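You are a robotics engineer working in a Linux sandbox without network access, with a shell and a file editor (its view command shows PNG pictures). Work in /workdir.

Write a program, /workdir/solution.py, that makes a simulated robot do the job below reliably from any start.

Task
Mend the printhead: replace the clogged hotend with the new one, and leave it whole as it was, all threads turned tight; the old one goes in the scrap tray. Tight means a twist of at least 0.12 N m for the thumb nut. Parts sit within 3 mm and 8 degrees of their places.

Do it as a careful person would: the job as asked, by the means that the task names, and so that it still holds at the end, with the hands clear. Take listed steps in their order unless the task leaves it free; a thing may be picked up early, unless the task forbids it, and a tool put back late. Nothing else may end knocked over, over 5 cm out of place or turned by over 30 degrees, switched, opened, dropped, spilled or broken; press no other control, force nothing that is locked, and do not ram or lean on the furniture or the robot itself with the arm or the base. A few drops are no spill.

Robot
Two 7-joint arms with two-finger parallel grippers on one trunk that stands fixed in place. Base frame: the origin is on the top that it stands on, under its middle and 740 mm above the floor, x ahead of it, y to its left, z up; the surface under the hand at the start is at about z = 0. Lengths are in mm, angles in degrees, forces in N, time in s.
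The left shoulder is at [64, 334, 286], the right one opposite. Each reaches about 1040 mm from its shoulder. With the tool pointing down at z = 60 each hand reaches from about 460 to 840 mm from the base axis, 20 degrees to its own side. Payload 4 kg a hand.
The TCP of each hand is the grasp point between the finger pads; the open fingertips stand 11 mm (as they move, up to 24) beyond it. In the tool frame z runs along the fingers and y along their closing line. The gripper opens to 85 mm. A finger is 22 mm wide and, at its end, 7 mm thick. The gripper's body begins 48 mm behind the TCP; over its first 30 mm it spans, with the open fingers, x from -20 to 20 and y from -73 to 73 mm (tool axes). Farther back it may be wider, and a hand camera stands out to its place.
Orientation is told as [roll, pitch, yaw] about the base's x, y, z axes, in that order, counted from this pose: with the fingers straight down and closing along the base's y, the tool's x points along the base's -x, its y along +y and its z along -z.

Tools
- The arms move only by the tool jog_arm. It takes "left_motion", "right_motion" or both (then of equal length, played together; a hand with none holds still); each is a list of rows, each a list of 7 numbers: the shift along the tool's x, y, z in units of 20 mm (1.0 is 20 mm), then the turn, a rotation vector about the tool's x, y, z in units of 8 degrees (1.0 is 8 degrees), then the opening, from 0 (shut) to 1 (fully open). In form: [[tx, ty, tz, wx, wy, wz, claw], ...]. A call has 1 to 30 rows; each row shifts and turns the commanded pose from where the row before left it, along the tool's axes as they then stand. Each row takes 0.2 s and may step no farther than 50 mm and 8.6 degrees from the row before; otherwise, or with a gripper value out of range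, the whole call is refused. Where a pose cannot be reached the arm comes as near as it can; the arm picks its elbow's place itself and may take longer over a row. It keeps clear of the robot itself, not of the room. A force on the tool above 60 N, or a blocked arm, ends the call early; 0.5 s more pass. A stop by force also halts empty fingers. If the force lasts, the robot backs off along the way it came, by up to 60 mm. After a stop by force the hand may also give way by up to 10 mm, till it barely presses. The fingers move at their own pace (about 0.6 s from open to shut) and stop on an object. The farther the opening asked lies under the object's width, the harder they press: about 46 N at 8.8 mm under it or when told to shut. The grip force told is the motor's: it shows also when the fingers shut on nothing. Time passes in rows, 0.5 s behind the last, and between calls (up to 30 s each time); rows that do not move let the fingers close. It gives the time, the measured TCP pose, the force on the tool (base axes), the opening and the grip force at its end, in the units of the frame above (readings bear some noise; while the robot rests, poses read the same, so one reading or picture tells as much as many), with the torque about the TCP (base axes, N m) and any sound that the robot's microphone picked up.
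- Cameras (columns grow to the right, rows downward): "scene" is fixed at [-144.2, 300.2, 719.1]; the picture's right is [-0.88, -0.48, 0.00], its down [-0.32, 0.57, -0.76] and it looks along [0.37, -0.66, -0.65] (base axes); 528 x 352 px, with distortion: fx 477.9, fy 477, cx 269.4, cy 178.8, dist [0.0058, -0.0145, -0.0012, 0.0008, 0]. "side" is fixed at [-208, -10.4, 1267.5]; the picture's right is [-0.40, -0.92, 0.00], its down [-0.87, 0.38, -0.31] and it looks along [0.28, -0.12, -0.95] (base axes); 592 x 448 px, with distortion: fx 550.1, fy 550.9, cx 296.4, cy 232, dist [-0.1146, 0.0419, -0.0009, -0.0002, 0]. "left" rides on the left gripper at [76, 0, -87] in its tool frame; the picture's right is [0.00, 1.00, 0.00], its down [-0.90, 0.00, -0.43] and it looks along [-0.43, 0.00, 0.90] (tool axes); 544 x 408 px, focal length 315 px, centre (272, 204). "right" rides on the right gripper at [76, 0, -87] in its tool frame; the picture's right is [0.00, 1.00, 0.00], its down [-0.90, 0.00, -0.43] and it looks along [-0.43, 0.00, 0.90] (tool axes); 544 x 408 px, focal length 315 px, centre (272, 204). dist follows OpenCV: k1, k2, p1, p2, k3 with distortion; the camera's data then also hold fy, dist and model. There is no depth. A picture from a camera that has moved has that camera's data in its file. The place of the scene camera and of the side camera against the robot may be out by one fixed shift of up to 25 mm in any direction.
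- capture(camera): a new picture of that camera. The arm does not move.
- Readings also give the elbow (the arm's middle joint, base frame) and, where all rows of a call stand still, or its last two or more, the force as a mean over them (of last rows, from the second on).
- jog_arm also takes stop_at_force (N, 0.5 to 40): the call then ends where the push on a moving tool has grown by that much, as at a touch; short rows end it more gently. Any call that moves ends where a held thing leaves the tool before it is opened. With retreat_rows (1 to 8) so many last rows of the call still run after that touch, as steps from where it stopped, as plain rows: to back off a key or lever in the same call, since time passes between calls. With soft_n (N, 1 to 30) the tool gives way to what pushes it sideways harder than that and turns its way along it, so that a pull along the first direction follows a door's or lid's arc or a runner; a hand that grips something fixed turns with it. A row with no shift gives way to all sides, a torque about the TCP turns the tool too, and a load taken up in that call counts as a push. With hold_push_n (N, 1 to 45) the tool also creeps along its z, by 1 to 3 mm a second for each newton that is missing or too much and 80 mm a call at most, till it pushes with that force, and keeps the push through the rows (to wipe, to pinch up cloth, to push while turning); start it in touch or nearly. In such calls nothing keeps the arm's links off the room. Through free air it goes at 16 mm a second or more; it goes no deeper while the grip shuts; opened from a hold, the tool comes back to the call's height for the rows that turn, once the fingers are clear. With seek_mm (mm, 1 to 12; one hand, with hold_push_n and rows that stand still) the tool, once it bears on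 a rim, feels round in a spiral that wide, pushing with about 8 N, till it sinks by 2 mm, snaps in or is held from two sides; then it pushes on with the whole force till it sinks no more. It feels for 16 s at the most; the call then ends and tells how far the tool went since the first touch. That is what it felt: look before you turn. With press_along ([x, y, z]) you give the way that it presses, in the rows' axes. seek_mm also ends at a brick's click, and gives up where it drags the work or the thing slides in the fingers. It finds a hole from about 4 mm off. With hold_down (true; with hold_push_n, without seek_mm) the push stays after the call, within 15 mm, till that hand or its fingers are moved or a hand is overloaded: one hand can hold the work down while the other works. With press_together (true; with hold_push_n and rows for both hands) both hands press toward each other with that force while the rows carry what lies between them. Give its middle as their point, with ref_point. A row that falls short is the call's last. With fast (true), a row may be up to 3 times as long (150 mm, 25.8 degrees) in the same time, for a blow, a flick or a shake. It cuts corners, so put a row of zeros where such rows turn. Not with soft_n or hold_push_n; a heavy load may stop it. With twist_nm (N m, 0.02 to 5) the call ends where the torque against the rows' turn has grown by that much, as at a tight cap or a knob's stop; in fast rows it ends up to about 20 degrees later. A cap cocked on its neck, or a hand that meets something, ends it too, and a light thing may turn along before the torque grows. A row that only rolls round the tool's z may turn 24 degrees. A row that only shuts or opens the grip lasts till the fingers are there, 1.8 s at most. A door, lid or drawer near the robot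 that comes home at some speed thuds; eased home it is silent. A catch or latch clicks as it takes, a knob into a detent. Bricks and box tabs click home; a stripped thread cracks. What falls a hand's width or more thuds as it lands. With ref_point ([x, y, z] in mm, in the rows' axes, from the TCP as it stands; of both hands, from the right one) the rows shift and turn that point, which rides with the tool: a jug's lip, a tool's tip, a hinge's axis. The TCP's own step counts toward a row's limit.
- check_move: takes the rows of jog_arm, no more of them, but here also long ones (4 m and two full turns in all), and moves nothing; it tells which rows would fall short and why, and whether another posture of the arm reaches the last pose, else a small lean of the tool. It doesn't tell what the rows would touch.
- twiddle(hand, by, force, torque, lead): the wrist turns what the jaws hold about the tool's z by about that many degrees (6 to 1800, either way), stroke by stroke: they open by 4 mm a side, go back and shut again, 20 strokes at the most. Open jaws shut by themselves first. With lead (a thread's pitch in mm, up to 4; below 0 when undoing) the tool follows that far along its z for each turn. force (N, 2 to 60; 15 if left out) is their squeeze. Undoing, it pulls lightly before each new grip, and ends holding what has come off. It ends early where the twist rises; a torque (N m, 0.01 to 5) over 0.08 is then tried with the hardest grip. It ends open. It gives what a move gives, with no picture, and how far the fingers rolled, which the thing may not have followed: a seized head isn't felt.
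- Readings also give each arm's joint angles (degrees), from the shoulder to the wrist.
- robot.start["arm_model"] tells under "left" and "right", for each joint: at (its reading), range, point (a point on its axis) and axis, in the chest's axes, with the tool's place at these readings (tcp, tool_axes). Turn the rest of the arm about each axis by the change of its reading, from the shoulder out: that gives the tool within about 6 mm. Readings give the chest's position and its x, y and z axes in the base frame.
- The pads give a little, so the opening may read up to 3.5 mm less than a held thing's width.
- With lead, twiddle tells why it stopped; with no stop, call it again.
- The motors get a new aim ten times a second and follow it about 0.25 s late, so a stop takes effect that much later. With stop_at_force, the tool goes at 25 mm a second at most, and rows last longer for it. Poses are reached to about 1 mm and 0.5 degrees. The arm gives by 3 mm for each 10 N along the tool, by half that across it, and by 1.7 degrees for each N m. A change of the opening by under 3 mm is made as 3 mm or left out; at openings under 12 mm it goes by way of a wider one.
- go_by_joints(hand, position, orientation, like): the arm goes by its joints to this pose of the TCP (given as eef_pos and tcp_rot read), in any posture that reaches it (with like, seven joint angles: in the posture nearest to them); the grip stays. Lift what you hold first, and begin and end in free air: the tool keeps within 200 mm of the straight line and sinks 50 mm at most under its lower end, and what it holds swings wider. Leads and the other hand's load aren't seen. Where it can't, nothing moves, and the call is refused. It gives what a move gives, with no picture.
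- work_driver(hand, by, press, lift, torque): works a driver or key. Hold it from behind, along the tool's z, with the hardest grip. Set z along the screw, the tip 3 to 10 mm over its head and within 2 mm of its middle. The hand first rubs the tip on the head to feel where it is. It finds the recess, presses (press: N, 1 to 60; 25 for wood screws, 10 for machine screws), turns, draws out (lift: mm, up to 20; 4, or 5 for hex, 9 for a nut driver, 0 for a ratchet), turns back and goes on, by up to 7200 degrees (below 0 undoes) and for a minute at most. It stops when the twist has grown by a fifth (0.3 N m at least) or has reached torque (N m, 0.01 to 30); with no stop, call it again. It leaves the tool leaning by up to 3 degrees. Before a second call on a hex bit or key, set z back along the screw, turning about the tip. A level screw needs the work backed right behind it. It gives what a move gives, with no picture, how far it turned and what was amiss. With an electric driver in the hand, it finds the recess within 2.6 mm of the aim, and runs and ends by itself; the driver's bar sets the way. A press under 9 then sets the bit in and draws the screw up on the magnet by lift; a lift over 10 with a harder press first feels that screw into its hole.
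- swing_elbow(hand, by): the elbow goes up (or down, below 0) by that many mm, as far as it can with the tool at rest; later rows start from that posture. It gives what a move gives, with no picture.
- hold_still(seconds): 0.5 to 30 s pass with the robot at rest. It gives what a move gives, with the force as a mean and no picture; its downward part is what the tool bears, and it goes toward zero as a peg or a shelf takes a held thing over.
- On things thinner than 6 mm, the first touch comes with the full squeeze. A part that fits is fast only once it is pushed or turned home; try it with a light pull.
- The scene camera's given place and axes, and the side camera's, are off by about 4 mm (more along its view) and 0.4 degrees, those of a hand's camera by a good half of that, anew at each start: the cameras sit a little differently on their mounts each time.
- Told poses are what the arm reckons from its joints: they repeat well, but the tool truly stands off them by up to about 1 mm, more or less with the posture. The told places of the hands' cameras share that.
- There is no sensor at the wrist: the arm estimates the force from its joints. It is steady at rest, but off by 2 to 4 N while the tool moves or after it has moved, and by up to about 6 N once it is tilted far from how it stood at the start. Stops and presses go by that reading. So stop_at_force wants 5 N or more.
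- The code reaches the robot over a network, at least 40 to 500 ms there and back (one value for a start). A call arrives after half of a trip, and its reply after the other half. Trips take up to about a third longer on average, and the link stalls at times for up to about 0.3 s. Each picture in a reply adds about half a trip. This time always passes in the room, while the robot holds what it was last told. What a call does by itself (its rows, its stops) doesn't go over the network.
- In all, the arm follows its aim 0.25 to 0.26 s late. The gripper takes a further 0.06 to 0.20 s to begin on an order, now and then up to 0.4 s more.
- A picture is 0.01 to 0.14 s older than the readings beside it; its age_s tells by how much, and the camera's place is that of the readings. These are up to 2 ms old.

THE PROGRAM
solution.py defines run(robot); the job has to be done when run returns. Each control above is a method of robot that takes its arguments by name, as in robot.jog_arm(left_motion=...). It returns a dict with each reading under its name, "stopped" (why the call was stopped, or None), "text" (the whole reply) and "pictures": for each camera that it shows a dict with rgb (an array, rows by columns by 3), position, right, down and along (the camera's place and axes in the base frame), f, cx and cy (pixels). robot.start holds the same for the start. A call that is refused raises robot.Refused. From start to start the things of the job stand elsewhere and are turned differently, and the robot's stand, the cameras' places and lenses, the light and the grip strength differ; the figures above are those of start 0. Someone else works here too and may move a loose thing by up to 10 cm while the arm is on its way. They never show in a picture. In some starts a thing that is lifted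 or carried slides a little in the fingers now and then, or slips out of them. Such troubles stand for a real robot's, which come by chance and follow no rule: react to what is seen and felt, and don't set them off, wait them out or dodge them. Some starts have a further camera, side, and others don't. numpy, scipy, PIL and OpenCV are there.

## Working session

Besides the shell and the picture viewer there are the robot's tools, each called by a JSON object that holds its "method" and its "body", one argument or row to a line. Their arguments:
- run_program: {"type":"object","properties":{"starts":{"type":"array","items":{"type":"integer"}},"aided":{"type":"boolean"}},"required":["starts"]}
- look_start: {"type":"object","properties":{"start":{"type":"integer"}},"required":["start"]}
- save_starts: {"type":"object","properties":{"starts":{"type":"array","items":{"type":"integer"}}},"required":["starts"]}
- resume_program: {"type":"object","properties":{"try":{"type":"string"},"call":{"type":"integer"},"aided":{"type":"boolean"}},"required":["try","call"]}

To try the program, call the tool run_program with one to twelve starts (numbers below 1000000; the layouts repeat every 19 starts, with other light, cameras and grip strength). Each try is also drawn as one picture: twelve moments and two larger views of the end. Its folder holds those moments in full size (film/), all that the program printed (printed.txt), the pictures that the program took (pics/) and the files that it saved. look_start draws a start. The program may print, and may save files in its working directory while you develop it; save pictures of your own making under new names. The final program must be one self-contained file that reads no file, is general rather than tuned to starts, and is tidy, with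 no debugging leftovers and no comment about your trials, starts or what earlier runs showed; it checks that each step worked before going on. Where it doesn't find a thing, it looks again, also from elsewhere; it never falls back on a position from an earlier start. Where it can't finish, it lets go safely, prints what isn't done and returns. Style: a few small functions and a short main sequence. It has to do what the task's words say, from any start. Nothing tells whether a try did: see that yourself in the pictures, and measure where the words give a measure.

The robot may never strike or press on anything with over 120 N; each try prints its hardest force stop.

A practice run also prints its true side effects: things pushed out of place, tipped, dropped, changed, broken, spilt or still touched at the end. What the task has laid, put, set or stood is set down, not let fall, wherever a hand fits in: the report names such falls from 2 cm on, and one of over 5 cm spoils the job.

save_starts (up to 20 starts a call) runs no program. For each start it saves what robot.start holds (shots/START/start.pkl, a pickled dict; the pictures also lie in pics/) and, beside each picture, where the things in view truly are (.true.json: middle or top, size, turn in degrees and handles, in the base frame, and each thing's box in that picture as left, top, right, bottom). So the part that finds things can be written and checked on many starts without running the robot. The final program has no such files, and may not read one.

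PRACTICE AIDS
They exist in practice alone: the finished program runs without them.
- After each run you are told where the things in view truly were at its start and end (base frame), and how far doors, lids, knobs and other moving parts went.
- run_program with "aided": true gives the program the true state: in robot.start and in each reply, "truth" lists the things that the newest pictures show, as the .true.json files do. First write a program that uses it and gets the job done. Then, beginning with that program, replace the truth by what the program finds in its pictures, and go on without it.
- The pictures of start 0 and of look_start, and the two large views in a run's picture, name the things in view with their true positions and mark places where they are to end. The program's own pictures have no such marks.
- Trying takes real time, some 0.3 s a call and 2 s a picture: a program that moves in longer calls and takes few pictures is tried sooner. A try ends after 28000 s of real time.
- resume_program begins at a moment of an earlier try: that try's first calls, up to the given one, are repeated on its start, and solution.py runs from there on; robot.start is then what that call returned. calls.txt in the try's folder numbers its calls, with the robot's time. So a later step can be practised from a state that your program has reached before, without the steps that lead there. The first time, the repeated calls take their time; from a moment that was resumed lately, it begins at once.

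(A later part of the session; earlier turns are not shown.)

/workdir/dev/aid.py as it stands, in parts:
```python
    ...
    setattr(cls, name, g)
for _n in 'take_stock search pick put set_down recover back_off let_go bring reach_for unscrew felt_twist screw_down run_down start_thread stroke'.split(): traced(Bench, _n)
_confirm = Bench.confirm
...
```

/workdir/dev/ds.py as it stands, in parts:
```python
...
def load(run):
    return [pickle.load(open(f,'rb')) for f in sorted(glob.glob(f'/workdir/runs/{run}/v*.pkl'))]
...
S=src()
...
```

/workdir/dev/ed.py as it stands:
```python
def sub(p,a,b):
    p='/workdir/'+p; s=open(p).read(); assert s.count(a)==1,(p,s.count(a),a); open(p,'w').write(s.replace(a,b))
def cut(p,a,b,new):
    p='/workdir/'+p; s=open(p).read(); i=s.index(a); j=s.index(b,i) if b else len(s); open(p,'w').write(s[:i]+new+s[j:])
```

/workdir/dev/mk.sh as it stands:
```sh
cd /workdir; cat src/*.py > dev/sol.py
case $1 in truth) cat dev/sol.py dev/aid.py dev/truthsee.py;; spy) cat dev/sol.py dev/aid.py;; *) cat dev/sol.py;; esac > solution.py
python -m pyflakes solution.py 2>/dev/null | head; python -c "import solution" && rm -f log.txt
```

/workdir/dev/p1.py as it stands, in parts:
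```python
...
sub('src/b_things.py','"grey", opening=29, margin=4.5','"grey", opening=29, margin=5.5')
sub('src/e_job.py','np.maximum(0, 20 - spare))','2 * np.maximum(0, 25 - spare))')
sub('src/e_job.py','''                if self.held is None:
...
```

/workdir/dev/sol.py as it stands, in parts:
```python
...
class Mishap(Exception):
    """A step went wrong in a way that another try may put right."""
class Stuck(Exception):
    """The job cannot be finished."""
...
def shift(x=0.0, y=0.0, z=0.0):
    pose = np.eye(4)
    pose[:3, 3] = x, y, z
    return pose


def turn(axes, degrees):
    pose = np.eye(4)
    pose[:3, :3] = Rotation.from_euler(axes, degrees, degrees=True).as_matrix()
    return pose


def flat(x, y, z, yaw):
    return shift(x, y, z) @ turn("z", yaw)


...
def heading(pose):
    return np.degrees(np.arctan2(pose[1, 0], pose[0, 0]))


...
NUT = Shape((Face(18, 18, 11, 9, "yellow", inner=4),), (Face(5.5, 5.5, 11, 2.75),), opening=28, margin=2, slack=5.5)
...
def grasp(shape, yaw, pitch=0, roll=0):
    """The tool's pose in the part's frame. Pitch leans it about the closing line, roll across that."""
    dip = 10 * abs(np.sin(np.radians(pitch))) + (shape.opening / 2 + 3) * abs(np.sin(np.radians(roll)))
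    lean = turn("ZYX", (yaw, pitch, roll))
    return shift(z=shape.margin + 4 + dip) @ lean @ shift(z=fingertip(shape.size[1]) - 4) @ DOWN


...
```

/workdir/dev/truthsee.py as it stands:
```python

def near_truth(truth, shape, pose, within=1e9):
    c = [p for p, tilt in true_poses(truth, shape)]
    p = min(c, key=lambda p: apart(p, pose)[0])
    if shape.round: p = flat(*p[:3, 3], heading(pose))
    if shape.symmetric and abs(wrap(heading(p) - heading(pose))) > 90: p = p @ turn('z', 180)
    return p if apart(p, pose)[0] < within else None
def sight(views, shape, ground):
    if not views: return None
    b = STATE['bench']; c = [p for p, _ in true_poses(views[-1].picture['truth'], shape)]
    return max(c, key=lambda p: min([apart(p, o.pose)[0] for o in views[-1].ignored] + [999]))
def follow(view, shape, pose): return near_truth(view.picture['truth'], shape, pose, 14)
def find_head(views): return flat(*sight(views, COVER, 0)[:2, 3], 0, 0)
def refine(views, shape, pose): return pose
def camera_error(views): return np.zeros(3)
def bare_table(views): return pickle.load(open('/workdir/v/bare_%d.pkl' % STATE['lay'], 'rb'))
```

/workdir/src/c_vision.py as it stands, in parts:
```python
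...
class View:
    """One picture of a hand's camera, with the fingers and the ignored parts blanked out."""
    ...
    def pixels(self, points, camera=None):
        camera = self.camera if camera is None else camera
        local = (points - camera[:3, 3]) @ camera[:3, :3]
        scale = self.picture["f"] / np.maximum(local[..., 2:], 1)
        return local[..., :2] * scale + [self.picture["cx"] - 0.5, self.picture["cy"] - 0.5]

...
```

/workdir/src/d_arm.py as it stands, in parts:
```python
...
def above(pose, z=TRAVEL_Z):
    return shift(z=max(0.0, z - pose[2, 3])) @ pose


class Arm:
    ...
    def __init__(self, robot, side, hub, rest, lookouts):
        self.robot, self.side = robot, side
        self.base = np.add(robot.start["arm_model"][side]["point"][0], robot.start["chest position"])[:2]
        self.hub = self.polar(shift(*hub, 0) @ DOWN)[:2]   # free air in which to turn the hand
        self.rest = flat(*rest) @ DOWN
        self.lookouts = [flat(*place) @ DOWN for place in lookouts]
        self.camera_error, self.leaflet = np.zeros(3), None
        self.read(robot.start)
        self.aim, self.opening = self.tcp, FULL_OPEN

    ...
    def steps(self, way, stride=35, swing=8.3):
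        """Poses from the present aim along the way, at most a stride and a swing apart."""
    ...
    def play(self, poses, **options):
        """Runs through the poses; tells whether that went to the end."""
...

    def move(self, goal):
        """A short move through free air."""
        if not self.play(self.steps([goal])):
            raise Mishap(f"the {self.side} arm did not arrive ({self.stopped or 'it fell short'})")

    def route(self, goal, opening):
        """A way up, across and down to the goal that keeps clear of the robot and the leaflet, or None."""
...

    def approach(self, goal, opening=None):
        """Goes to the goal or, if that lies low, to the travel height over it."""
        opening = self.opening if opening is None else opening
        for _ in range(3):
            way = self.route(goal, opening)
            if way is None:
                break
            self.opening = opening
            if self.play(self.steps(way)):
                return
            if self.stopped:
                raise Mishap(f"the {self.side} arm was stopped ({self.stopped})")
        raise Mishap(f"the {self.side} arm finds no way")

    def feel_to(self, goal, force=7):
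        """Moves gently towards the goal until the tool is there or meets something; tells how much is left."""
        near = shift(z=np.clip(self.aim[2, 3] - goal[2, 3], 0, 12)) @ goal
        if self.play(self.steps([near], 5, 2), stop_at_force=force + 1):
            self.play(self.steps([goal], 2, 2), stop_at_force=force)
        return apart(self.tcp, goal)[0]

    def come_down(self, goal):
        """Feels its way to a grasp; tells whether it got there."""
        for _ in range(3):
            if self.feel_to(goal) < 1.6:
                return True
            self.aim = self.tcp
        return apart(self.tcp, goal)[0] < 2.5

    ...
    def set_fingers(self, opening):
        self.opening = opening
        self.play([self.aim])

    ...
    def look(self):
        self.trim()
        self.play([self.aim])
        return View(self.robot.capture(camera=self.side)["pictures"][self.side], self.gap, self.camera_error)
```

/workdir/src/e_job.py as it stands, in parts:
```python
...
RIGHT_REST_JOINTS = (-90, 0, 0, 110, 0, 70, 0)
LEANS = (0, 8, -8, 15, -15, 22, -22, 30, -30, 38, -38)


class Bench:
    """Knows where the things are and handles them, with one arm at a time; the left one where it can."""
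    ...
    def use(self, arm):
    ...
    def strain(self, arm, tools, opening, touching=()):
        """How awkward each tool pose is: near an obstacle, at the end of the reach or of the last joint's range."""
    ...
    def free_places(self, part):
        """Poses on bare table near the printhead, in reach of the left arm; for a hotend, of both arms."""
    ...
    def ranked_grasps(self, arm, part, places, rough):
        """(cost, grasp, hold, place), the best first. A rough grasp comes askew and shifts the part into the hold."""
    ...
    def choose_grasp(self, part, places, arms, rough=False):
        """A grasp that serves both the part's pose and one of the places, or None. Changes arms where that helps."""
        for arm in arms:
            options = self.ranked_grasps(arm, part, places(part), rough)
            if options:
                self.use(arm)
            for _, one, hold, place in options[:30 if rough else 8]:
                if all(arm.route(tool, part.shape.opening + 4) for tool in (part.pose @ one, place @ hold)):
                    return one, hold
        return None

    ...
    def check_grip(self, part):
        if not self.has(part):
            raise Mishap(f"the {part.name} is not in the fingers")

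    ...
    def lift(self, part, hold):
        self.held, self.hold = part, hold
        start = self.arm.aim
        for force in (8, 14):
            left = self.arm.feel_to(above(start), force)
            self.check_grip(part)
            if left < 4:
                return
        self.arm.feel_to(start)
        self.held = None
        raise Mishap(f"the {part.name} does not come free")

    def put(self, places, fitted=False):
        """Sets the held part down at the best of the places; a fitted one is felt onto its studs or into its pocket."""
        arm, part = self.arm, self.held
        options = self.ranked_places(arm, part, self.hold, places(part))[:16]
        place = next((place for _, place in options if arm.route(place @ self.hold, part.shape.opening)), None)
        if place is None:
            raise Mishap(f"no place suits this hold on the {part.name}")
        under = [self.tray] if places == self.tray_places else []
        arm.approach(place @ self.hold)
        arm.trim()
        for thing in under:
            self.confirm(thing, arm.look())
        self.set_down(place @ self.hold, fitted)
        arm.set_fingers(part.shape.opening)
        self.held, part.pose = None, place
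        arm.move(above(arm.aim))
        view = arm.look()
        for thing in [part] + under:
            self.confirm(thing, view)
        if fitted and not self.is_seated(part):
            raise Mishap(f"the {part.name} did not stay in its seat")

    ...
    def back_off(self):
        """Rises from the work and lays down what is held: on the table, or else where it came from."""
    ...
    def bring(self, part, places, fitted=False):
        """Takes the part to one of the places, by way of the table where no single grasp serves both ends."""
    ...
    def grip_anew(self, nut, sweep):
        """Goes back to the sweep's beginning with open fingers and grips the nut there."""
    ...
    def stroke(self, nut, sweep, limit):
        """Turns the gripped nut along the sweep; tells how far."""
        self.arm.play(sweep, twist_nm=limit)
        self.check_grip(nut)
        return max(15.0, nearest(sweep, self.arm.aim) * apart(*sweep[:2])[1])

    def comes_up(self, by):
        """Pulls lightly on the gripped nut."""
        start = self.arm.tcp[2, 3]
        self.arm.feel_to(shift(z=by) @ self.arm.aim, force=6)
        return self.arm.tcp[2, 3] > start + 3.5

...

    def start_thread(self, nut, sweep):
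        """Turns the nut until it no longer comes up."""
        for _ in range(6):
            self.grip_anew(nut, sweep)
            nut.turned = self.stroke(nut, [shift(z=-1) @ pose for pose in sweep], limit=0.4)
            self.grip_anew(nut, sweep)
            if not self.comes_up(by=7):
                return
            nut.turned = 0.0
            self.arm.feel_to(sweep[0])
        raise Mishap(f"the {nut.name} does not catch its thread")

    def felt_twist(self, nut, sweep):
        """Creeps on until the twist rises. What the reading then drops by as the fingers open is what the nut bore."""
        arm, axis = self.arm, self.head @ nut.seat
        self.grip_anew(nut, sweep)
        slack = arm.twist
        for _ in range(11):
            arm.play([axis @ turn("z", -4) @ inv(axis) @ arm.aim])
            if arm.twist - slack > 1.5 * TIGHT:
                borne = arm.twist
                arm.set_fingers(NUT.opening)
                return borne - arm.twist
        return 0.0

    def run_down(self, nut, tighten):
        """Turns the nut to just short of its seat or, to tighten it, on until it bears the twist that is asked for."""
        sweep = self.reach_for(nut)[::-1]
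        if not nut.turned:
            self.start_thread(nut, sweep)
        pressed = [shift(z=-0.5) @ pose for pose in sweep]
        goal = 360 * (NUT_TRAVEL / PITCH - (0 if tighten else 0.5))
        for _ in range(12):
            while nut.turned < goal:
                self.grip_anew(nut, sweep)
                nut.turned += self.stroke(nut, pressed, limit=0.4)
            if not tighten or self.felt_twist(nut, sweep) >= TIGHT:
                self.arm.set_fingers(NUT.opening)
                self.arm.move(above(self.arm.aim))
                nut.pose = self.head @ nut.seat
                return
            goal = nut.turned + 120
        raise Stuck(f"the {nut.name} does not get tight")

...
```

View /workdir/runs/016_start69/film.png

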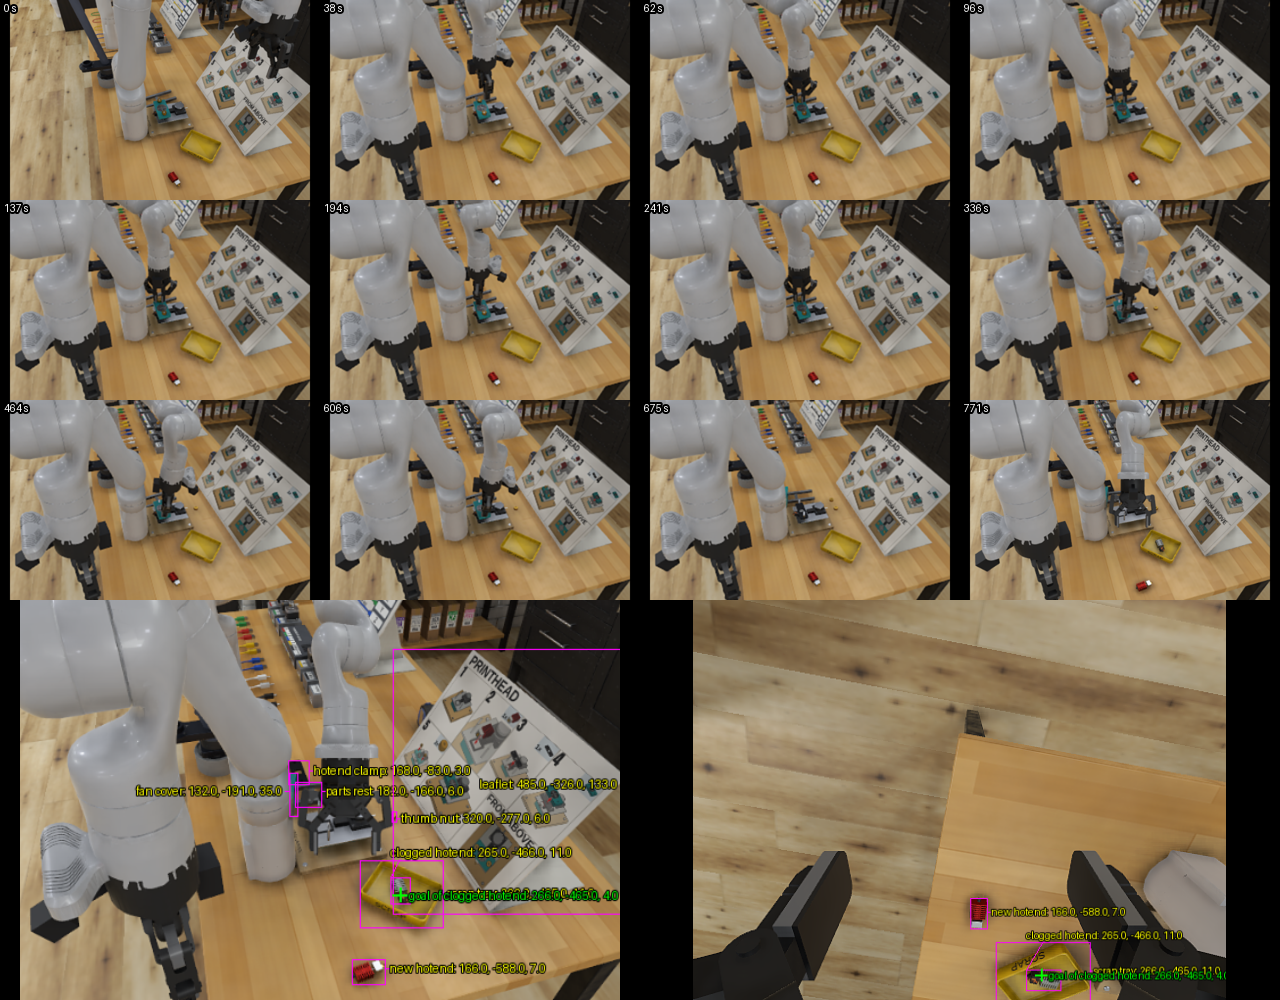

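```bash
cd /workdir; awk '/bring fan cover/{f=1} /bring hotend clamp/{f=0} f' runs/016_start69/log.txt | grep -v "chk" | cut -c1-230 | sed 's/ \+/ /g' | tail -28; echo; echo ==== 71;  awk '/bring right thumb nut seat/{f=1} f' runs/016_start71/log.txt | grep -v "chk\|jog" | cut -c1-230 | sed 's/ \+/ /g' | head -90
```

```text
 647.5 jog l 1 [169.7, -294.6, 80.3] [-0.2, 22.3, 90.8] g 45.9 38.6 F [-0.3, 1.6, 2.4] T 0.02 q [69, 45, -14, 89, 15, 24, 0] 
 649.9 jog l 9 {'stop_at_force': 9} [169.7, -293.9, 124.1] [-0.1, 22.3, 90.9] g 45.9 39.0 F [1.0, 2.2, 0.5] T -0.17 q [68, 41, -16, 87, 13, 30, 0] 
 650.8 jog l 1 {'stop_at_force': 8} [169.5, -293.9, 123.7] [-0.1, 22.3, 90.8] g 45.9 39.2 F [0.9, 2.2, 0.5] T -0.18 q [68, 41, -16, 87, 13, 30, 0] 
 650.8 > put free_places 
 652.5 jog l 7 [149.1, -181.1, 123.3] [-0.1, 22.4, 91.1] g 11.8 2.7 F [0.0, -1.1, 0.4] T 0.04 q [65, 30, -16, 111, 14, 17, -2] stopped in row 4 (left hand): the held thing left the tool; the commanded pose is now the measure
 652.5 < put !! the left arm was stopped (stopped in row 4 (left hand): the held thing left the tool; the commanded pose is now the measured one) | new[141, -564, 7]/17/0 clamp[169, -300, 53]/-90/0 cover[129, -189, 36]/-107/98 nut
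 652.5 > recover fan cover 
 652.5 > back_off 
 653.8 jog l 1 [149.4, -181.1, 122.8] [-0.1, 22.3, 91.0] g 28.1 0.0 F [-0.5, -0.5, -0.1] T -0.05 q [65, 30, -16, 111, 14, 17, -1] 
 654.6 jog l 1 [149.6, -181.2, 124.9] [-0.1, 22.3, 91.0] g 28.1 0.1 F [-0.5, -0.2, -0.5] T -0.07 q [65, 30, -16, 111, 14, 18, -1] 
 654.6 > search fan cover 
 658.4 jog l 14 [160.1, -187.3, 190.2] [0.0, 0.3, 180.0] g 59.9 0.0 F [-0.2, 1.1, -0.6] T -0.02 q [81, 34, 4, 79, -2, 65, -76] 
 659.3 jog l 1 [160.1, -187.2, 189.7] [0.0, 0.3, 179.8] g 59.9 0.2 F [-0.3, 0.9, -0.7] T 0.0 q [81, 34, 4, 79, -2, 65, -76] 
 659.3 pic 13 new[141, -564, 7]/17/0 clamp[169, -300, 53]/-90/0 cover[132, -191, 35]/-107/90 nut[320, -277, 6]/-7/0 nut[320, -224, 6]/-119/0 clo[158, -300, 43]/-90/0 tray[266, -465, 11]/-47/0
 662.8 jog l 11 [149.9, -197.2, 189.7] [0.0, -0.1, 90.1] g 59.9 0.0 F [0.2, 0.9, -0.6] T -0.07 q [69, 37, -18, 77, 12, 67, 0] 
 663.7 jog l 1 [149.9, -197.2, 190.0] [0.0, 0.0, 90.3] g 59.9 0.1 F [0.1, 0.7, -0.9] T -0.02 q [69, 37, -18, 77, 12, 67, 0] 
 663.7 pic 14 new[141, -564, 7]/17/0 clamp[169, -300, 53]/-90/0 cover[132, -191, 35]/-107/90 nut[320, -277, 6]/-7/0 nut[320, -224, 6]/-119/0 clo[158, -300, 43]/-90/0 tray[266, -465, 11]/-47/0
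 663.7 spot fan cover False (149.3 -187.2 98.1 y91.1 t0) 2 err [-8.7 15.4 86.1] 18.1 head (169.1 -300.5 -0.0 y0.3 t0)
 668.1 jog l 15 [240.4, -129.8, 330.0] [0.1, 0.0, -179.9] g 84.7 0.1 F [0.2, -0.5, 0.2] T -0.05 q [68, 25, 0, 69, 0, 85, -68] 
 669.0 jog l 1 [240.4, -129.9, 329.9] [-0.1, 0.1, 179.9] g 84.7 0.1 F [0.2, -0.6, -0.2] T -0.01 q [68, 25, 0, 69, 0, 85, -68] 
 669.0 pic 15 new[141, -564, 7]/17/0 clamp[169, -300, 53]/-90/0 cover[132, -191, 35]/-107/90 nut[320, -277, 6]/-7/0 nut[320, -224, 6]/-119/0 clo[158, -300, 43]/-90/0
 671.0 jog l 4 [120.4, -130.3, 329.6] [-0.1, 0.2, 179.9] g 84.7 0.2 F [0.9, -0.5, 0.4] T -0.03 q [80, 21, -2, 75, 1, 83, -83] 
 671.9 jog l 1 [120.5, -130.3, 329.5] [-0.1, 0.1, 179.9] g 84.7 0.0 F [1.0, -0.6, 0.4] T -0.06 q [80, 21, -2, 75, 1, 83, -83] 
 671.9 pic 16 new[141, -564, 7]/17/0 clamp[169, -300, 53]/-90/0 cover[132, -191, 35]/-107/90 nut[320, -277, 6]/-7/0 nut[320, -224, 6]/-119/0 clo[158, -300, 43]/-90/0
 674.9 jog l 10 [310.8, 100.7, 329.2] [0.1, 0.1, 179.9] g 84.7 0.1 F [-0.4, 0.3, -0.8] T -0.06 q [49, 4, 7, 98, 0, 77, -41] 
 675.8 jog l 1 [310.4, 99.9, 329.4] [0.0, 0.2, 179.9] g 84.7 0.0 F [-0.2, 0.1, -0.9] T -0.06 q [49, 4, 7, 98, 0, 77, -41] 
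 675.8 pic 17 new[141, -564, 7]/17/0 clamp[169, -300, 53]/-90/0 cover[132, -191, 35]/-107/90 nut[320, -277, 6]/-7/0 nut[320, -224, 6]/-119/0 clo[158, -300, 43]/-90/0
 675.8 spot fan cover True (123.7 -200.5 0.0 y73.2 t0) 5 err [ 11.5 -5.2 -12. ] 0.2 head (169.1 -300.5 -0.0 y0.3 t0)

==== 71
 948.5 > bring right thumb nut seat_places {'fitted': True}
 948.5 > pick right thumb nut (0.0 0.0 26.1 y180.0 t0) (0.0 0.0 26.1 y180.0 t0) 
 955.5 pic 32 new[158, -300, 43]/-90/0 clamp[170, -301, 53]/-90/0 cover[170, -301, 61]/-90/0 nut[170, -266, 77]/105/0 nut[132, -137, 6]/-29/0 clo[289, -426, 11]/-23/0 tray[298, -440, 11]/113/0
 955.5 confirm right thumb nut (132.7 -136.0 0.0 y0.5 t0) moved 0.5 like 0.99 err [0.1 1.2 0. ] 0.0
 969.9 > put seat_places 
 972.6 < put !! the left arm was stopped (stopped in row 6 (left hand): the held thing left the tool; the commanded pose is now the measured one) | new[158, -300, 43]/-90/0 clamp[170, -301, 53]/-90/0 cover[170, -301, 61]/-90/0 nut
 972.6 > recover right thumb nut 
 972.6 > back_off 
 974.6 > search right thumb nut 
 980.9 pic 33 new[158, -300, 43]/-90/0 clamp[170, -301, 53]/-90/0 cover[170, -301, 61]/-90/0 nut[170, -266, 77]/105/0 nut[241, -23, 6]/-66/180 clo[289, -426, 11]/-23/0 tray[298, -440, 11]/113/0
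 985.5 pic 34 new[158, -300, 43]/-90/0 clamp[170, -301, 53]/-90/0 cover[170, -301, 61]/-90/0 nut[170, -266, 77]/105/0 nut[241, -23, 6]/-66/180 clo[289, -426, 11]/-23/0 tray[298, -440, 11]/113/0
 985.5 spot right thumb nut True (241.2 -22.1 0.0 y0.0 t0) 2 err [-0.7 0.6 0. ] 0.0 head (170.8 -298.9 0.0 y0.5 t0)
 985.5 > pick right thumb nut (0.0 0.0 26.1 y30.0 t0) (0.0 0.0 26.1 y30.0 t0) 
 992.9 pic 35 new[158, -300, 43]/-90/0 clamp[170, -301, 53]/-90/0 cover[170, -301, 61]/-90/0 nut[170, -266, 77]/105/0 nut[241, -23, 6]/-66/180 clo[289, -426, 11]/-23/0 tray[298, -440, 11]/113/0
 992.9 confirm right thumb nut (242.4 -21.3 0.0 y0.0 t0) moved 1.4 like 1.00 err [-1. 1.9 0. ] 0.0
1007.2 > put seat_places 
1013.0 > set_down (170.8 -332.7 97.6 y-49.5 t0) 
1019.6 pic 36 new[158, -300, 43]/-90/0 clamp[170, -301, 53]/-90/0 cover[170, -300, 61]/-90/0 nut[170, -266, 77]/105/0 nut[170, -333, 73]/-146/180 clo[289, -426, 11]/-23/0 tray[298, -440, 11]/113/0
1019.6 confirm right thumb nut (173.7 -335.6 71.8 y-79.5 t0) moved 3.8 like 0.89 err [-1.6 4.3 4.8] 0.0
1019.6 > screw_down left thumb nut {'tighten': False}
1019.6 > run_down left thumb nut 
1019.6 > reach_for left thumb nut 
1023.6 pic 37 new[158, -300, 43]/-90/0 clamp[170, -301, 53]/-90/0 cover[170, -300, 61]/-90/0 nut[170, -266, 77]/105/0 nut[170, -333, 73]/-146/180 clo[289, -426, 11]/-23/0 tray[298, -440, 11]/113/0
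1023.6 confirm left thumb nut (171.0 -264.8 71.8 y60.5 t0) moved 0.5 like 0.97 err [ 0.9 -1.3 -0.2] 0.0
1027.4 > start_thread left thumb nut 
1031.8 > stroke left thumb nut {'limit': 0.4}
1034.8 < stroke 134.99999999999986 | nut[170, -266, 77]/-29/0 nut[170, -333, 73]/-146/180
1045.1 > stroke left thumb nut {'limit': 0.4}
1048.2 < stroke 134.99999999999986 | nut[170, -266, 77]/-164/0 nut[170, -333, 73]/-146/180
1054.2 > stroke left thumb nut {'limit': 0.4}
1056.7 < stroke 134.99999999999986 | nut[170, -266, 76]/61/0 nut[170, -333, 73]/-146/180
1061.8 > stroke left thumb nut {'limit': 0.4}
1064.8 < stroke 134.99999999999986 | nut[170, -266, 76]/-74/0 nut[170, -333, 73]/-146/180
1070.1 > stroke left thumb nut {'limit': 0.4}
1072.6 < stroke 134.99999999999986 | nut[170, -266, 76]/151/0 nut[170, -333, 73]/-146/180
1077.9 > stroke left thumb nut {'limit': 0.4}
1080.5 < stroke 134.99999999999986 | nut[170, -266, 75]/16/0 nut[170, -333, 73]/-146/180
1086.0 > stroke left thumb nut {'limit': 0.4}
1089.1 < stroke 134.99999999999986 | nut[170, -266, 75]/-119/0 nut[170, -333, 73]/-146/180
1094.3 > stroke left thumb nut {'limit': 0.4}
1096.9 < stroke 134.99999999999986 | nut[170, -266, 75]/106/0 nut[170, -333, 73]/-146/180
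1102.0 > stroke left thumb nut {'limit': 0.4}
1105.6 < stroke 134.99999999999986 | nut[170, -266, 74]/-28/0 nut[170, -333, 73]/-146/180
1111.1 > stroke left thumb nut {'limit': 0.4}
1114.4 < stroke 134.99999999999986 | nut[170, -266, 74]/-164/0 nut[170, -333, 73]/-146/180
1120.4 > stroke left thumb nut {'limit': 0.4}
1122.9 < stroke 134.99999999999986 | nut[170, -266, 74]/61/0 nut[170, -333, 73]/-146/180
1128.2 > stroke left thumb nut {'limit': 0.4}
1130.7 < stroke 134.99999999999986 | nut[170, -266, 74]/-74/0 nut[170, -333, 73]/-146/180
1136.2 > stroke left thumb nut {'limit': 0.4}
1139.2 < stroke 134.99999999999986 | nut[170, -266, 73]/151/0 nut[170, -333, 73]/-146/180
1144.4 > stroke left thumb nut {'limit': 0.4}
1146.9 < stroke 134.99999999999986 | nut[170, -266, 73]/16/0 nut[170, -333, 73]/-146/180
1152.1 > stroke left thumb nut {'limit': 0.4}
1155.2 < stroke 134.99999999999986 | nut[170, -266, 73]/-119/0 nut[170, -333, 73]/-146/180
1157.2 > screw_down right thumb nut {'tighten': True}
1157.2 > run_down right thumb nut 
1157.2 > reach_for right thumb nut 
1167.8 pic 38 new[158, -300, 43]/-90/0 clamp[170, -301, 53]/-90/0 cover[170, -300, 61]/-90/0 nut[170, -266, 73]/-119/0 nut[170, -333, 73]/-146/180 clo[289, -426, 11]/-23/0 tray[298, -440, 11]/113/0
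1167.8 confirm FAILED right thumb nut (173.7 -335.6 71.8 y-79.5 t0) seen (177.0 -329.2 71.8 y-79.5 t0) like 0.29
1167.8 < reach_for !! the right thumb nut is not where it should be | new[158, -300, 43]/-90/0 clamp[170, -301, 53]/-90/0 cover[170, -300, 61]/-90/0 nut[170, -266, 73]/-119/0 nut[170, -333, 73]/-146/180 clo[289, -426, 11]/-23/0 tr
1167.8 < run_down !! the right thumb nut is not where it should be | new[158, -300, 43]/-90/0 clamp[170, -301, 53]/-90/0 cover[170, -300, 61]/-90/0 nut[170, -266, 73]/-119/0 nut[170, -333, 73]/-146/180 clo[289, -426, 11]/-23/0 tra
1167.8 > recover right thumb nut 
1167.8 > back_off 
1169.1 > search right thumb nut 
1173.1 pic 39 new[158, -300, 43]/-90/0 clamp[170, -301, 53]/-90/0 cover[170, -300, 61]/-90/0 nut[170, -266, 73]/-119/0 nut[170, -333, 73]/-146/180 clo[289, -426, 11]/-23/0 tray[298, -440, 11]/113/0
1176.5 pic 40 new[158, -300, 43]/-90/0 clamp[170, -301, 53]/-90/0 cover[170, -300, 61]/-90/0 nut[170, -266, 73]/-119/0 nut[170, -333, 73]/-146/180 clo[289, -426, 11]/-23/0 tray[298, -440, 11]/113/0
1176.5 spot right thumb nut True (171.3 -331.9 67.0 y0.0 t0) 2 err [-1.7 -0.1 0. ] 0.0 head (170.8 -298.9 0.0 y0.5 t0)
1176.5 > run_down right thumb nut 
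1176.5 > reach_for right thumb nut 
1182.8 pic 41 new[158, -300, 43]/-90/0 clamp[170, -301, 53]/-90/0 cover[170, -300, 61]/-90/0 nut[170, -266, 73]/-119/0 nut[170, -333, 73]/-146/180 clo[289, -426, 11]/-23/0 tray[298, -440, 11]/113/0
1182.8 confirm right thumb nut (172.3 -331.5 67.0 y0.0 t0) moved 1.1 like 0.91 err [-2.7 0.1 0. ] 0.0
1188.4 > start_thread right thumb nut 
1192.7 > stroke right thumb nut {'limit': 0.4}
1195.4 < stroke 67.49999999999991 | nut[170, -266, 73]/-119/0 nut[170, -334, 72]/146/180
1209.3 > stroke right thumb nut {'limit': 0.4}
1212.0 < stroke 67.49999999999991 | nut[170, -266, 73]/-119/0 nut[170, -333, 73]/79/180
1226.7 > stroke right thumb nut {'limit': 0.4}
1229.4 < stroke 67.49999999999991 | nut[170, -266, 73]/-119/0 nut[170, -334, 72]/14/180
1243.1 > stroke right thumb nut {'limit': 0.4}
1245.8 < stroke 67.49999999999991 | nut[170, -266, 73]/-119/0 nut[170, -334, 73]/-53/180
1259.5 > stroke right thumb nut {'limit': 0.4}
1262.2 < stroke 67.49999999999991 | nut[170, -266, 73]/-119/0 nut[170, -334, 72]/-122/180
1275.4 > stroke right thumb nut {'limit': 0.4}
1278.1 < stroke 67.49999999999991 | nut[170, -266, 73]/-119/0 nut[170, -334, 73]/171/180
1288.0 < start_thread !! the right thumb nut does not catch its thread | new[158, -300, 43]/-90/0 clamp[171, -300, 53]/-90/0 cover[170, -299, 61]/-90/0 nut[170, -266, 73]/-119/0 nut[170, -335, 73]/171/180 clo[289, -426, 11]/-23/0 
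1288.0 < run_down !! the right thumb nut does not catch its thread | new[158, -300, 43]/-90/0 clamp[171, -300, 53]/-90/0 cover[170, -299, 61]/-90/0 nut[170, -266, 73]/-119/0 nut[170, -335, 73]/171/180 clo[289, -426, 11]/-23/0 tray
1288.0 > recover right thumb nut 
1288.0 > back_off 
1290.2 > search right thumb nut 
```

```bash
cd /workdir; ls runs | wc -l; for d in runs/*/; do if [ -f $d/log.txt ]; then grep -n "held thing left" $d/log.txt | grep -v "<" | while IFS=: read n rest; do part=$(head -n $n $d/log.txt | grep -E "> (pick|unscrew|bring|lift)" | tail -1 | cut -c1-50); echo "$d $(echo $rest | cut -c1-75) | $part"; tail -n +$n $d/log.txt | grep -E " pic " | head -1 | tr ' ' '\n' | tr -d '\n' | grep -oE "[a-z]+\[[-0-9,]+\]/-?[0-9]+/[0-9]+" | grep -vE "/[0-3]$" | sed 's/^/        TILTED /'; done; fi; done
```

```text
57
runs/013_start17/ 790.0 jog l 13 {'twist_nm': 0.4} [190.7, -331.9, 98.9] [0.5, -7.8, -134.3]  |  398.6 > unscrew right thumb nut 
runs/013_start2/ 1145.5 jog l 19 {'stop_at_force': 8} [167.7, 24.7, 72.2] [0.1, -0.1, -179.9 | 1083.9 > pick right thumb nut (0.0 0.0 26.1 y0.0 t
        TILTED clamp[170,-100,54]/-89/9
        TILTED cover[170,-100,63]/-89/9
runs/014_start39/ 484.1 jog l 21 {'stop_at_force': 9} [-98.1, -137.8, 43.5] [-0.2, -0.2, 90.4 |  470.0 > pick hotend clamp (0.0 0.0 24.6 y180.0 t0
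runs/014_start44/ 417.2 jog l 2 [103.8, 85.9, 125.8] [0.3, -7.9, 89.6] g 25.2 2.7 F [-0.6, 0. |  394.4 > pick fan cover (-2.5 0.0 24.9 y180.0 t8) 
runs/014_start45/ 659.5 jog l 9 {'stop_at_force': 9} [171.3, -294.0, 102.4] [0.0, 22.1, 91.0] |  644.6 > pick fan cover (6.6 -0.0 26.2 y180.0 t22)
runs/015_start61/ 938.2 jog l 20 {'stop_at_force': 9} [324.2, -225.2, 83.6] [-0.2, -7.9, -179 |  921.6 > pick right thumb nut (2.8 0.0 27.3 y0.0 t
runs/016_start60/ 375.5 jog l 19 {'stop_at_force': 8} [303.8, 219.3, 51.7] [0.3, 0.0, 90.3] g |  353.4 > pick fan cover (0.0 0.0 23.7 y180.0 t0) (
runs/016_start69/ 652.5 jog l 7 [149.1, -181.1, 123.3] [-0.1, 22.4, 91.1] g 11.8 2.7 F [0.0,  |  636.3 > pick fan cover (6.6 -0.0 26.2 y180.0 t22)
        TILTED cover[132,-191,35]/-107/90
runs/016_start69/ 752.8 jog l 19 {'stop_at_force': 9} [141.4, -540.6, 41.1] [0.0, 37.6, 71.5] |  736.9 > pick new hotend (10.1 -7.0 31.4 y145.0 t3
runs/016_start71/ 730.9 jog r 19 {'stop_at_force': 9} [42.5, -552.9, 76.9] [-0.2, -14.8, 136. |  715.2 > pick new hotend (5.2 0.0 31.3 y0.0 t15) (
runs/016_start71/ 972.6 jog l 30 [191.1, -80.1, 124.9] [0.2, 0.1, 29.4] g 0.0 31.9 F [-0.9, 1 |  948.5 > pick right thumb nut (0.0 0.0 26.1 y180.0
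        TILTED nut[241,-23,6]/-66/180
runs/016_start74/ 742.0 jog l 9 {'stop_at_force': 9} [170.5, -292.7, 100.5] [-0.1, 22.2, 90.5 |  726.7 > pick fan cover (6.6 -0.0 26.2 y180.0 t22)
```

```bash
cd /workdir; for s in 59 60 64 74 80; do echo == $s; grep -B3 -m1 "!!" runs/016_start$s/log.txt | cut -c1-260 | sed 's/ \+/ /g'; done; grep -h "felt_twist [0-9-]" runs/016*/log.txt | awk '{printf "%.2f ", $4}'; echo; cat runs/016_start71/printed.txt | tail -3; ls runs/016_start71 | head -20
```

```text
== 59
 463.8 jog l 1 {'stop_at_force': 8} [135.8, -249.6, 32.1] [0.2, -7.9, -107.1] g 28.9 0.1 F [0.2, 0.3, 0.7] T -0.01 q [75, 50, -9, 84, 6, 38, -158] 
 464.6 jog l 1 {'stop_at_force': 7} [135.9, -249.4, 31.7] [0.1, -7.9, -107.1] g 28.9 0.0 F [0.2, 0.3, 0.7] T -0.01 q [75, 50, -9, 84, 6, 38, -158] 
 465.6 jog l 1 [135.9, -249.4, 31.6] [0.1, -7.9, -107.1] g 0.0 42.3 F [0.2, 0.3, 0.7] T 0.0 q [75, 50, -9, 84, 6, 38, -158] 
 465.6 < pick !! the new hotend is not in the fingers | new[150, -311, 7]/-12/0 clamp[304, 168, 3]/-90/0 cover[36, -140, 6]/-90/0 nut[168, 20, 6]/84/0 nut[240, -220, 6]/84/0 clo[240, -329, 11]/127/0 tray[243, -329, 11]/-98/0
== 60
 372.1 jog l 13 [303.8, 219.4, 124.0] [0.1, 0.0, 90.3] g 46.0 44.2 F [-0.9, -2.1, -2.1] T 0.08 q [-27, 28, -67, 132, 40, 43, 20] 
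 372.1 > set_down (304.0 219.8 23.4 y-89.8 t0) 
 375.5 jog l 19 {'stop_at_force': 8} [303.8, 219.3, 51.7] [0.3, 0.0, 90.3] g 21.2 2.6 F [-0.6, -0.7, 0.6] T 0.05 q [-11, 36, -49, 137, 59, 31, 2] stopped in row 15 (left hand): the held thing left the tool; the commanded pose is now the measured one 
 375.5 < set_down !! the fan cover is not in the fingers | new[39, -120, 7]/112/0 clamp[169, -100, 53]/-90/0 cover[304, 220, 6]/-90/0 nut[251, 140, 6]/173/0 nut[76, -143, 6]/82/0 clo[158, -100, 43]/-90/0
== 64
1434.2 jog l 4 {'stop_at_force': 8} [170.6, -333.9, 120.4] [-0.1, -0.1, -179.7] g 27.5 0.2 F [0.1, 0.4, 0.5] T 0.14 q [86, 60, 19, 41, -17, 79, -73] 
1435.0 jog l 4 {'stop_at_force': 8} [170.6, -333.9, 120.8] [-0.1, -0.1, -179.7] g 27.5 0.0 F [0.1, 0.4, 0.6] T 0.13 q [86, 60, 19, 41, -17, 79, -73] 
1435.8 jog l 4 {'stop_at_force': 8} [170.7, -333.9, 120.6] [-0.1, -0.1, -179.7] g 27.5 0.1 F [0.2, 0.5, 0.5] T 0.12 q [86, 60, 19, 41, -17, 79, -73] 
1435.8 < reach_for !! the fingers met something beside the right thumb nut | new[159, -300, 43]/-90/0 clamp[171, -301, 52]/-90/0 cover[170, -301, 61]/-90/0 nut[170, -266, 73]/90/0 nut[170, -334, 72]/-109/0 clo[220, -476, 11]/-8/0 tray[220, -494, 11]/82/0
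== 74
 738.5 jog l 6 {'stop_at_force': 7} [170.3, -292.6, 80.1] [0.0, 22.0, 90.6] g 58.5 0.1 F [-1.0, 0.6, 1.0] T 0.07 q [66, 46, -19, 89, 21, 25, -5] 
 740.4 jog l 1 [170.2, -292.6, 80.2] [0.0, 22.1, 90.6] g 45.9 49.2 F [-1.7, 0.6, 0.7] T 0.08 q [66, 46, -19, 89, 21, 25, -5] 
 742.0 jog l 9 {'stop_at_force': 9} [170.5, -292.7, 100.5] [-0.1, 22.2, 90.5] g 13.7 2.5 F [-1.1, 1.4, 0.3] T -0.1 q [65, 44, -20, 89, 21, 27, -5] stopped in row 5 (left hand): the held thing left the tool; the commanded pose is now the measured one 
 742.0 < pick !! the fan cover is not in the fingers | new[3, -434, 7]/171/0 clamp[171, -301, 53]/-90/0 cover[170, -301, 61]/-90/0 nut[240, -177, 6]/-7/0 nut[227, -120, 6]/-31/0 clo[158, -300, 43]/-90/0 tray[216, -538, 11]/-105/0
== 80
1602.9 > felt_twist right thumb nut 
1603.9 jog l 1 [172.5, -334.3, 93.0] [-0.3, 0.0, -179.4] g 28.4 0.1 F [-0.3, -2.0, 0.1] T -0.12 q [68, 67, -43, 41, 39, 80, -96] 
1605.4 jog l 5 [172.5, -334.3, 93.0] [-0.3, 0.0, -179.4] g 28.4 0.0 F [-0.3, -2.0, 0.1] T -0.12 q [68, 67, -43, 41, 39, 80, -96] 
1605.4 < felt_twist !! the hand met something beside the right thumb nut | new[159, -299, 43]/-90/0 clamp[171, -300, 52]/-90/0 cover[171, -300, 61]/-90/0 nut[170, -266, 73]/-1/0 nut[170, -334, 72]/-90/0 clo[298, -432, 11]/49/0 tray[298, -430, 11]/4/0
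0.09 0.25 0.13 0.00 0.07 0.08 0.13 0.00 0.18 0.20 0.27 0.00 0.24 0.12 0.08 0.27 0.05 0.14 0.27 0.23 0.03 0.00 0.20 0.20 0.10 0.09 0.26 0.00 0.00 0.36 0.23 0.34 0.00 0.18 0.31 0.36 0.11 0.26 0.08 0.14 0.35 0.18 0.00 0.21 0.15 
trying again: the right thumb nut does not catch its thread
trying again: the right thumb nut does not catch its thread
Stopped: the right thumb nut could not be screwed down. Not done: tighten the right thumb nut; tighten the left thumb nut; tighten the right thumb nut; stand clear.
calls.txt
film
film.png
log.txt
pics
printed.txt
solution.py
v001.pkl
v002.pkl
v003.pkl
v004.pkl
v005.pkl
v006.pkl
v007.pkl
v008.pkl
v009.pkl
v010.pkl
v011.pkl
v012.pkl
v013.pkl
```

```bash
cd /workdir; cat dev/f6.py; cat > dev/f7.py <<'E'
import sys,pickle,cv2,numpy as np
sys.path.insert(0,'/workdir/dev'); import sol as S
# usage: run:n:x,y,z:half ...
ims=[]
for a in sys.argv[1:]:
    run,n,p,h=a.split(':'); h=int(h)
    x=pickle.load(open(f'/workdir/runs/{run}/v{int(n):03d}.pkl','rb'))
    v=S.View(x['picture'],x['gap'],x['error']); c=v.pixels(np.array([eval(p)],float))[0]
    im=cv2.getRectSubPix(np.ascontiguousarray(x['picture']['rgb']),(2*h,2*h),tuple(map(float,c)))
    im=cv2.resize(im,(320,320),interpolation=cv2.INTER_CUBIC); cv2.putText(im,run[-2:]+'/'+n,(3,14),0,.5,(255,255,255),1); ims.append(im)
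while len(ims)%4: ims.append(ims[0]*0)
cv2.imwrite('/workdir/v/a.png',np.vstack([np.hstack(ims[i:i+4]) for i in range(0,len(ims),4)])[...,::-1])
E
python dev/f7.py 016_start71:32:132,-137,6:30 016_start71:35:241,-23,6:30 016_start71:36:170,-333,73:40 016_start71:36:170,-266,77:40 016_start69:13:132,-191,35:90 016_start69:14:132,-191,35:90 016_start69:16:132,-191,35:60 016_start69:12:170,-300,67:130
```

```text
from ds import *
r=sys.argv[1]; d=views(r)
grid([label(d[int(n)-1]['picture']['rgb'],n) for n in sys.argv[2:]],3,'/workdir/v/a.png')
```

View /workdir/v/a.png

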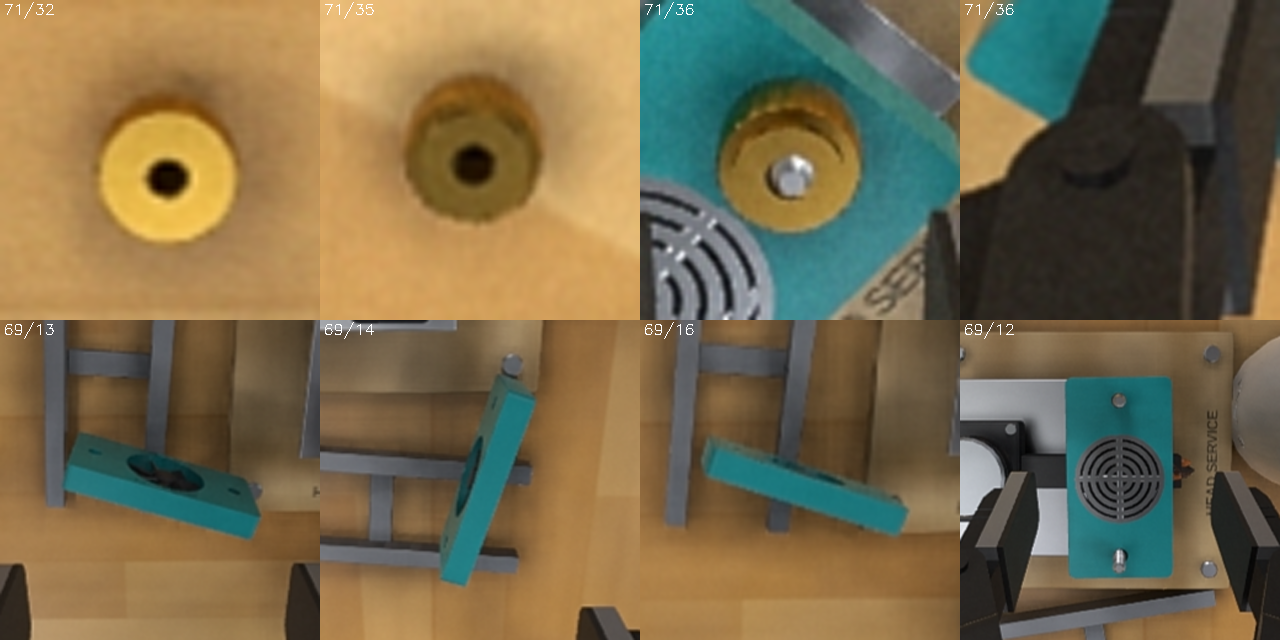

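```bash
cd /workdir; cp -r src /tmp/src_016; cat > /tmp/e1.py <<'E'
import sys; sys.path.insert(0,'/workdir/dev')
from ed import *
A='src/d_arm.py'; J='src/e_job.py'
sub(A,'''        self.base = np.add(robot.start["arm_model"][side]["point"][0], robot.start["chest position"])[:2]
''','''        self.base, self.other_base = (
            np.add(robot.start["arm_model"][name]["point"][0], robot.start["chest position"])[:2]
            for name in (side, "left" if side == "right" else "right"))
''')
cut(A,'    def approach(','    def feel_to','''    def approach(self, goal, opening=None):
        """Goes to the goal or, if that lies low, to the travel height over it. The fingers widen only there."""
        opening = self.opening if opening is None else opening
        self.opening = min(self.opening, opening)
        for _ in range(3):
            way = self.route(goal, opening)
            if way is None:
                break
            if self.play(self.steps(way)):
                return self.set_fingers(opening)
            if self.stopped:
                raise Mishap(f"the {self.side} arm was stopped ({self.stopped})")
        raise Mishap(f"the {self.side} arm finds no way")

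    def get_clear(self):
        """Rises to the travel height, and gives way to the other arm until it is free to go on from there."""
        for _ in range(4):
            if self.play(self.steps([above(self.aim)])) and self.route(self.rest, self.opening):
                return
            away = self.aim[:2, 3] - self.other_base
            self.feel_to(shift(*15 * away / norm(away)) @ self.aim)

''')
cut(J,'        for arm in arms:\n            options = self.ranked_grasps','            for _, one, hold, place in options','''        ranked = [(arm, self.ranked_grasps(arm, part, places(part), rough)) for arm in arms]
        ranked = [(options[0][0] + 30 * (arm is self.right), arm, options) for arm, options in ranked if options]
        for _, arm, options in sorted(ranked, key=lambda entry: entry[0]):
            self.use(arm)
''')
sub(J,'''            if left < 4:
                return
''','''            if left < 4 or self.arm.tcp[2, 3] > start[2, 3] + 35:
                return self.arm.get_clear()
''')
sub(J,'''        arm.move(above(arm.aim))
        view = arm.look()''','''        arm.get_clear()
        view = arm.look()''')
sub(J,'''        arm.move(above(arm.aim))
        if self.held is not None:
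            with suppress''','''        arm.get_clear()
        if self.held is not None:
            with suppress''')
sub(J,'''                self.arm.move(above(self.arm.aim))
                nut.pose''','''                self.arm.get_clear()
                nut.pose''')
cut(J,'    def start_thread','    def felt_twist','''    def start_thread(self, nut, sweep):
        """Turns the nut until it no longer comes up. One that never catches lies upside down."""
        for _ in range(6):
            self.grip_anew(nut, sweep)
            nut.turned = self.stroke(nut, [shift(z=-1) @ pose for pose in sweep], limit=0.4)
            self.grip_anew(nut, sweep)
            if not self.comes_up(by=7):
                return
            nut.turned = 0.0
            self.arm.feel_to(sweep[0])
        self.back_off()
        self.turn_over(nut)
        raise Mishap(f"the {nut.name} did not catch its thread")

    def tipping_places(self, places):
        """Of these places, turned every way, those where the left hand has room to tip a nut; the best first."""
        frames = np.array([place @ turn("z", yaw) for _, place in places for yaw in range(0, 360, 15)]).reshape(-1, 4, 4)
        costs = sum(self.strain(self.left, frames @ tool, NUT.opening, self.nuts) for tool in TIPPING)
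        return (frames[i] for i in np.argsort(costs)[:20] if np.isfinite(costs[i])
                and all(self.left.route(frames[i] @ tool, NUT.opening) for tool in TIPPING))

    def turn_over(self, nut):
        """Takes the nut to the table, tips it onto its side and on onto its other face."""
        arm, raised = self.left, shift(z=25)
        frame = next(self.tipping_places(self.free_places(nut)[::4]), None)
        if frame is None:
            raise Stuck(f"no room to turn the {nut.name} over")
        self.bring(nut, lambda _: [(0, frame @ turn("z", yaw)) for yaw in range(0, 360, 30)])
        before, after = (flat(*nut.pose[:3, 3], heading(frame)) @ tool for tool in TIPPING)
        arm.approach(before, NUT.opening)
        for _ in range(2):
            arm.move(raised @ before)
            if not arm.come_down(before):
                raise Mishap(f"the fingers met something beside the {nut.name}")
            arm.set_fingers(0)
            self.check_grip(nut)
            arm.move(raised @ before, raised @ after)
            arm.feel_to(after)
            arm.set_fingers(NUT.opening)
            arm.move(raised @ after)

''')
sub(A,'''    def move(self, goal):
        """A short move through free air."""
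        if not self.play(self.steps([goal])):''','''    def move(self, *way):
        """A short move through free air."""
        if not self.play(self.steps(way)):''')
sub(J,'''LEANS = (0, 8, -8, 15, -15, 22, -22, 30, -30, 38, -38)
''','''LEANS = (0, 8, -8, 15, -15, 22, -22, 30, -30, 38, -38)
SLANTED = shift(4, 0, -1.5) @ grasp(NUT, 0, -55)
TIPPING = SLANTED, shift(z=13) @ turn("y", 90) @ shift(z=-5.5) @ SLANTED   # before and after a quarter turn of a nut
''')
E
python /tmp/e1.py; sh dev/mk.sh truth; for l in 0 4 15; do (timeout 500 python dev/fake.py $l 2>&1 | tail -2) ; done; sed -n 1,12p runs/016_start71/calls.txt | cut -c1-150; grep -n " 11[5-6][0-9]\.[0-9]" runs/016_start71/calls.txt | cut -c1-110 | head
```

```text
trying again: the right thumb nut is not where it should be
sim 1142.6000000000445 cpu 3.78495717048645
trying again: the right thumb nut is not where it should be
sim 1015.4000000000258 cpu 5.238746881484985
trying again: the right thumb nut is not where it should be
sim 974.4000000000251 cpu 4.611609220504761
1 0.8 s jog_arm
2 1.7 s jog_arm
3 1.9 s check_move
4 6.9 s jog_arm
5 7.8 s jog_arm
6 8.0 s capture
7 8.3 s check_move
8 11.2 s jog_arm
9 12.2 s jog_arm
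10 12.4 s capture
11 12.8 s check_move
12 13.7 s jog_arm
779:779 1151.0 s jog_arm
780:780 1152.1 s jog_arm
781:781 1155.2 s jog_arm
782:782 1156.3 s jog_arm
783:783 1157.2 s jog_arm
784:784 1157.5 s check_move
785:785 1157.7 s check_move
786:786 1157.9 s check_move
787:787 1158.1 s check_move
788:788 1158.3 s check_move
```

```bash
cd /workdir; sed -i 's/shift(z=13) @ turn("y", 90)/shift(z=14) @ turn("y", 90)/' src/e_job.py; sed -i "s/run_down start_thread stroke'/run_down start_thread stroke turn_over'/" dev/aid.py; cat > dev/fliptest.py <<'E'
def steps(bench):
    nut = bench.nuts[1]
    yield "find", bench.take_stock
    yield "flip", partial(bench.turn_over, nut)
    yield "screw", partial(bench.screw_down, nut, tighten=True)
E
sh dev/mk.sh spy; cat dev/fliptest.py >> solution.py
```

```text
(no output)
```

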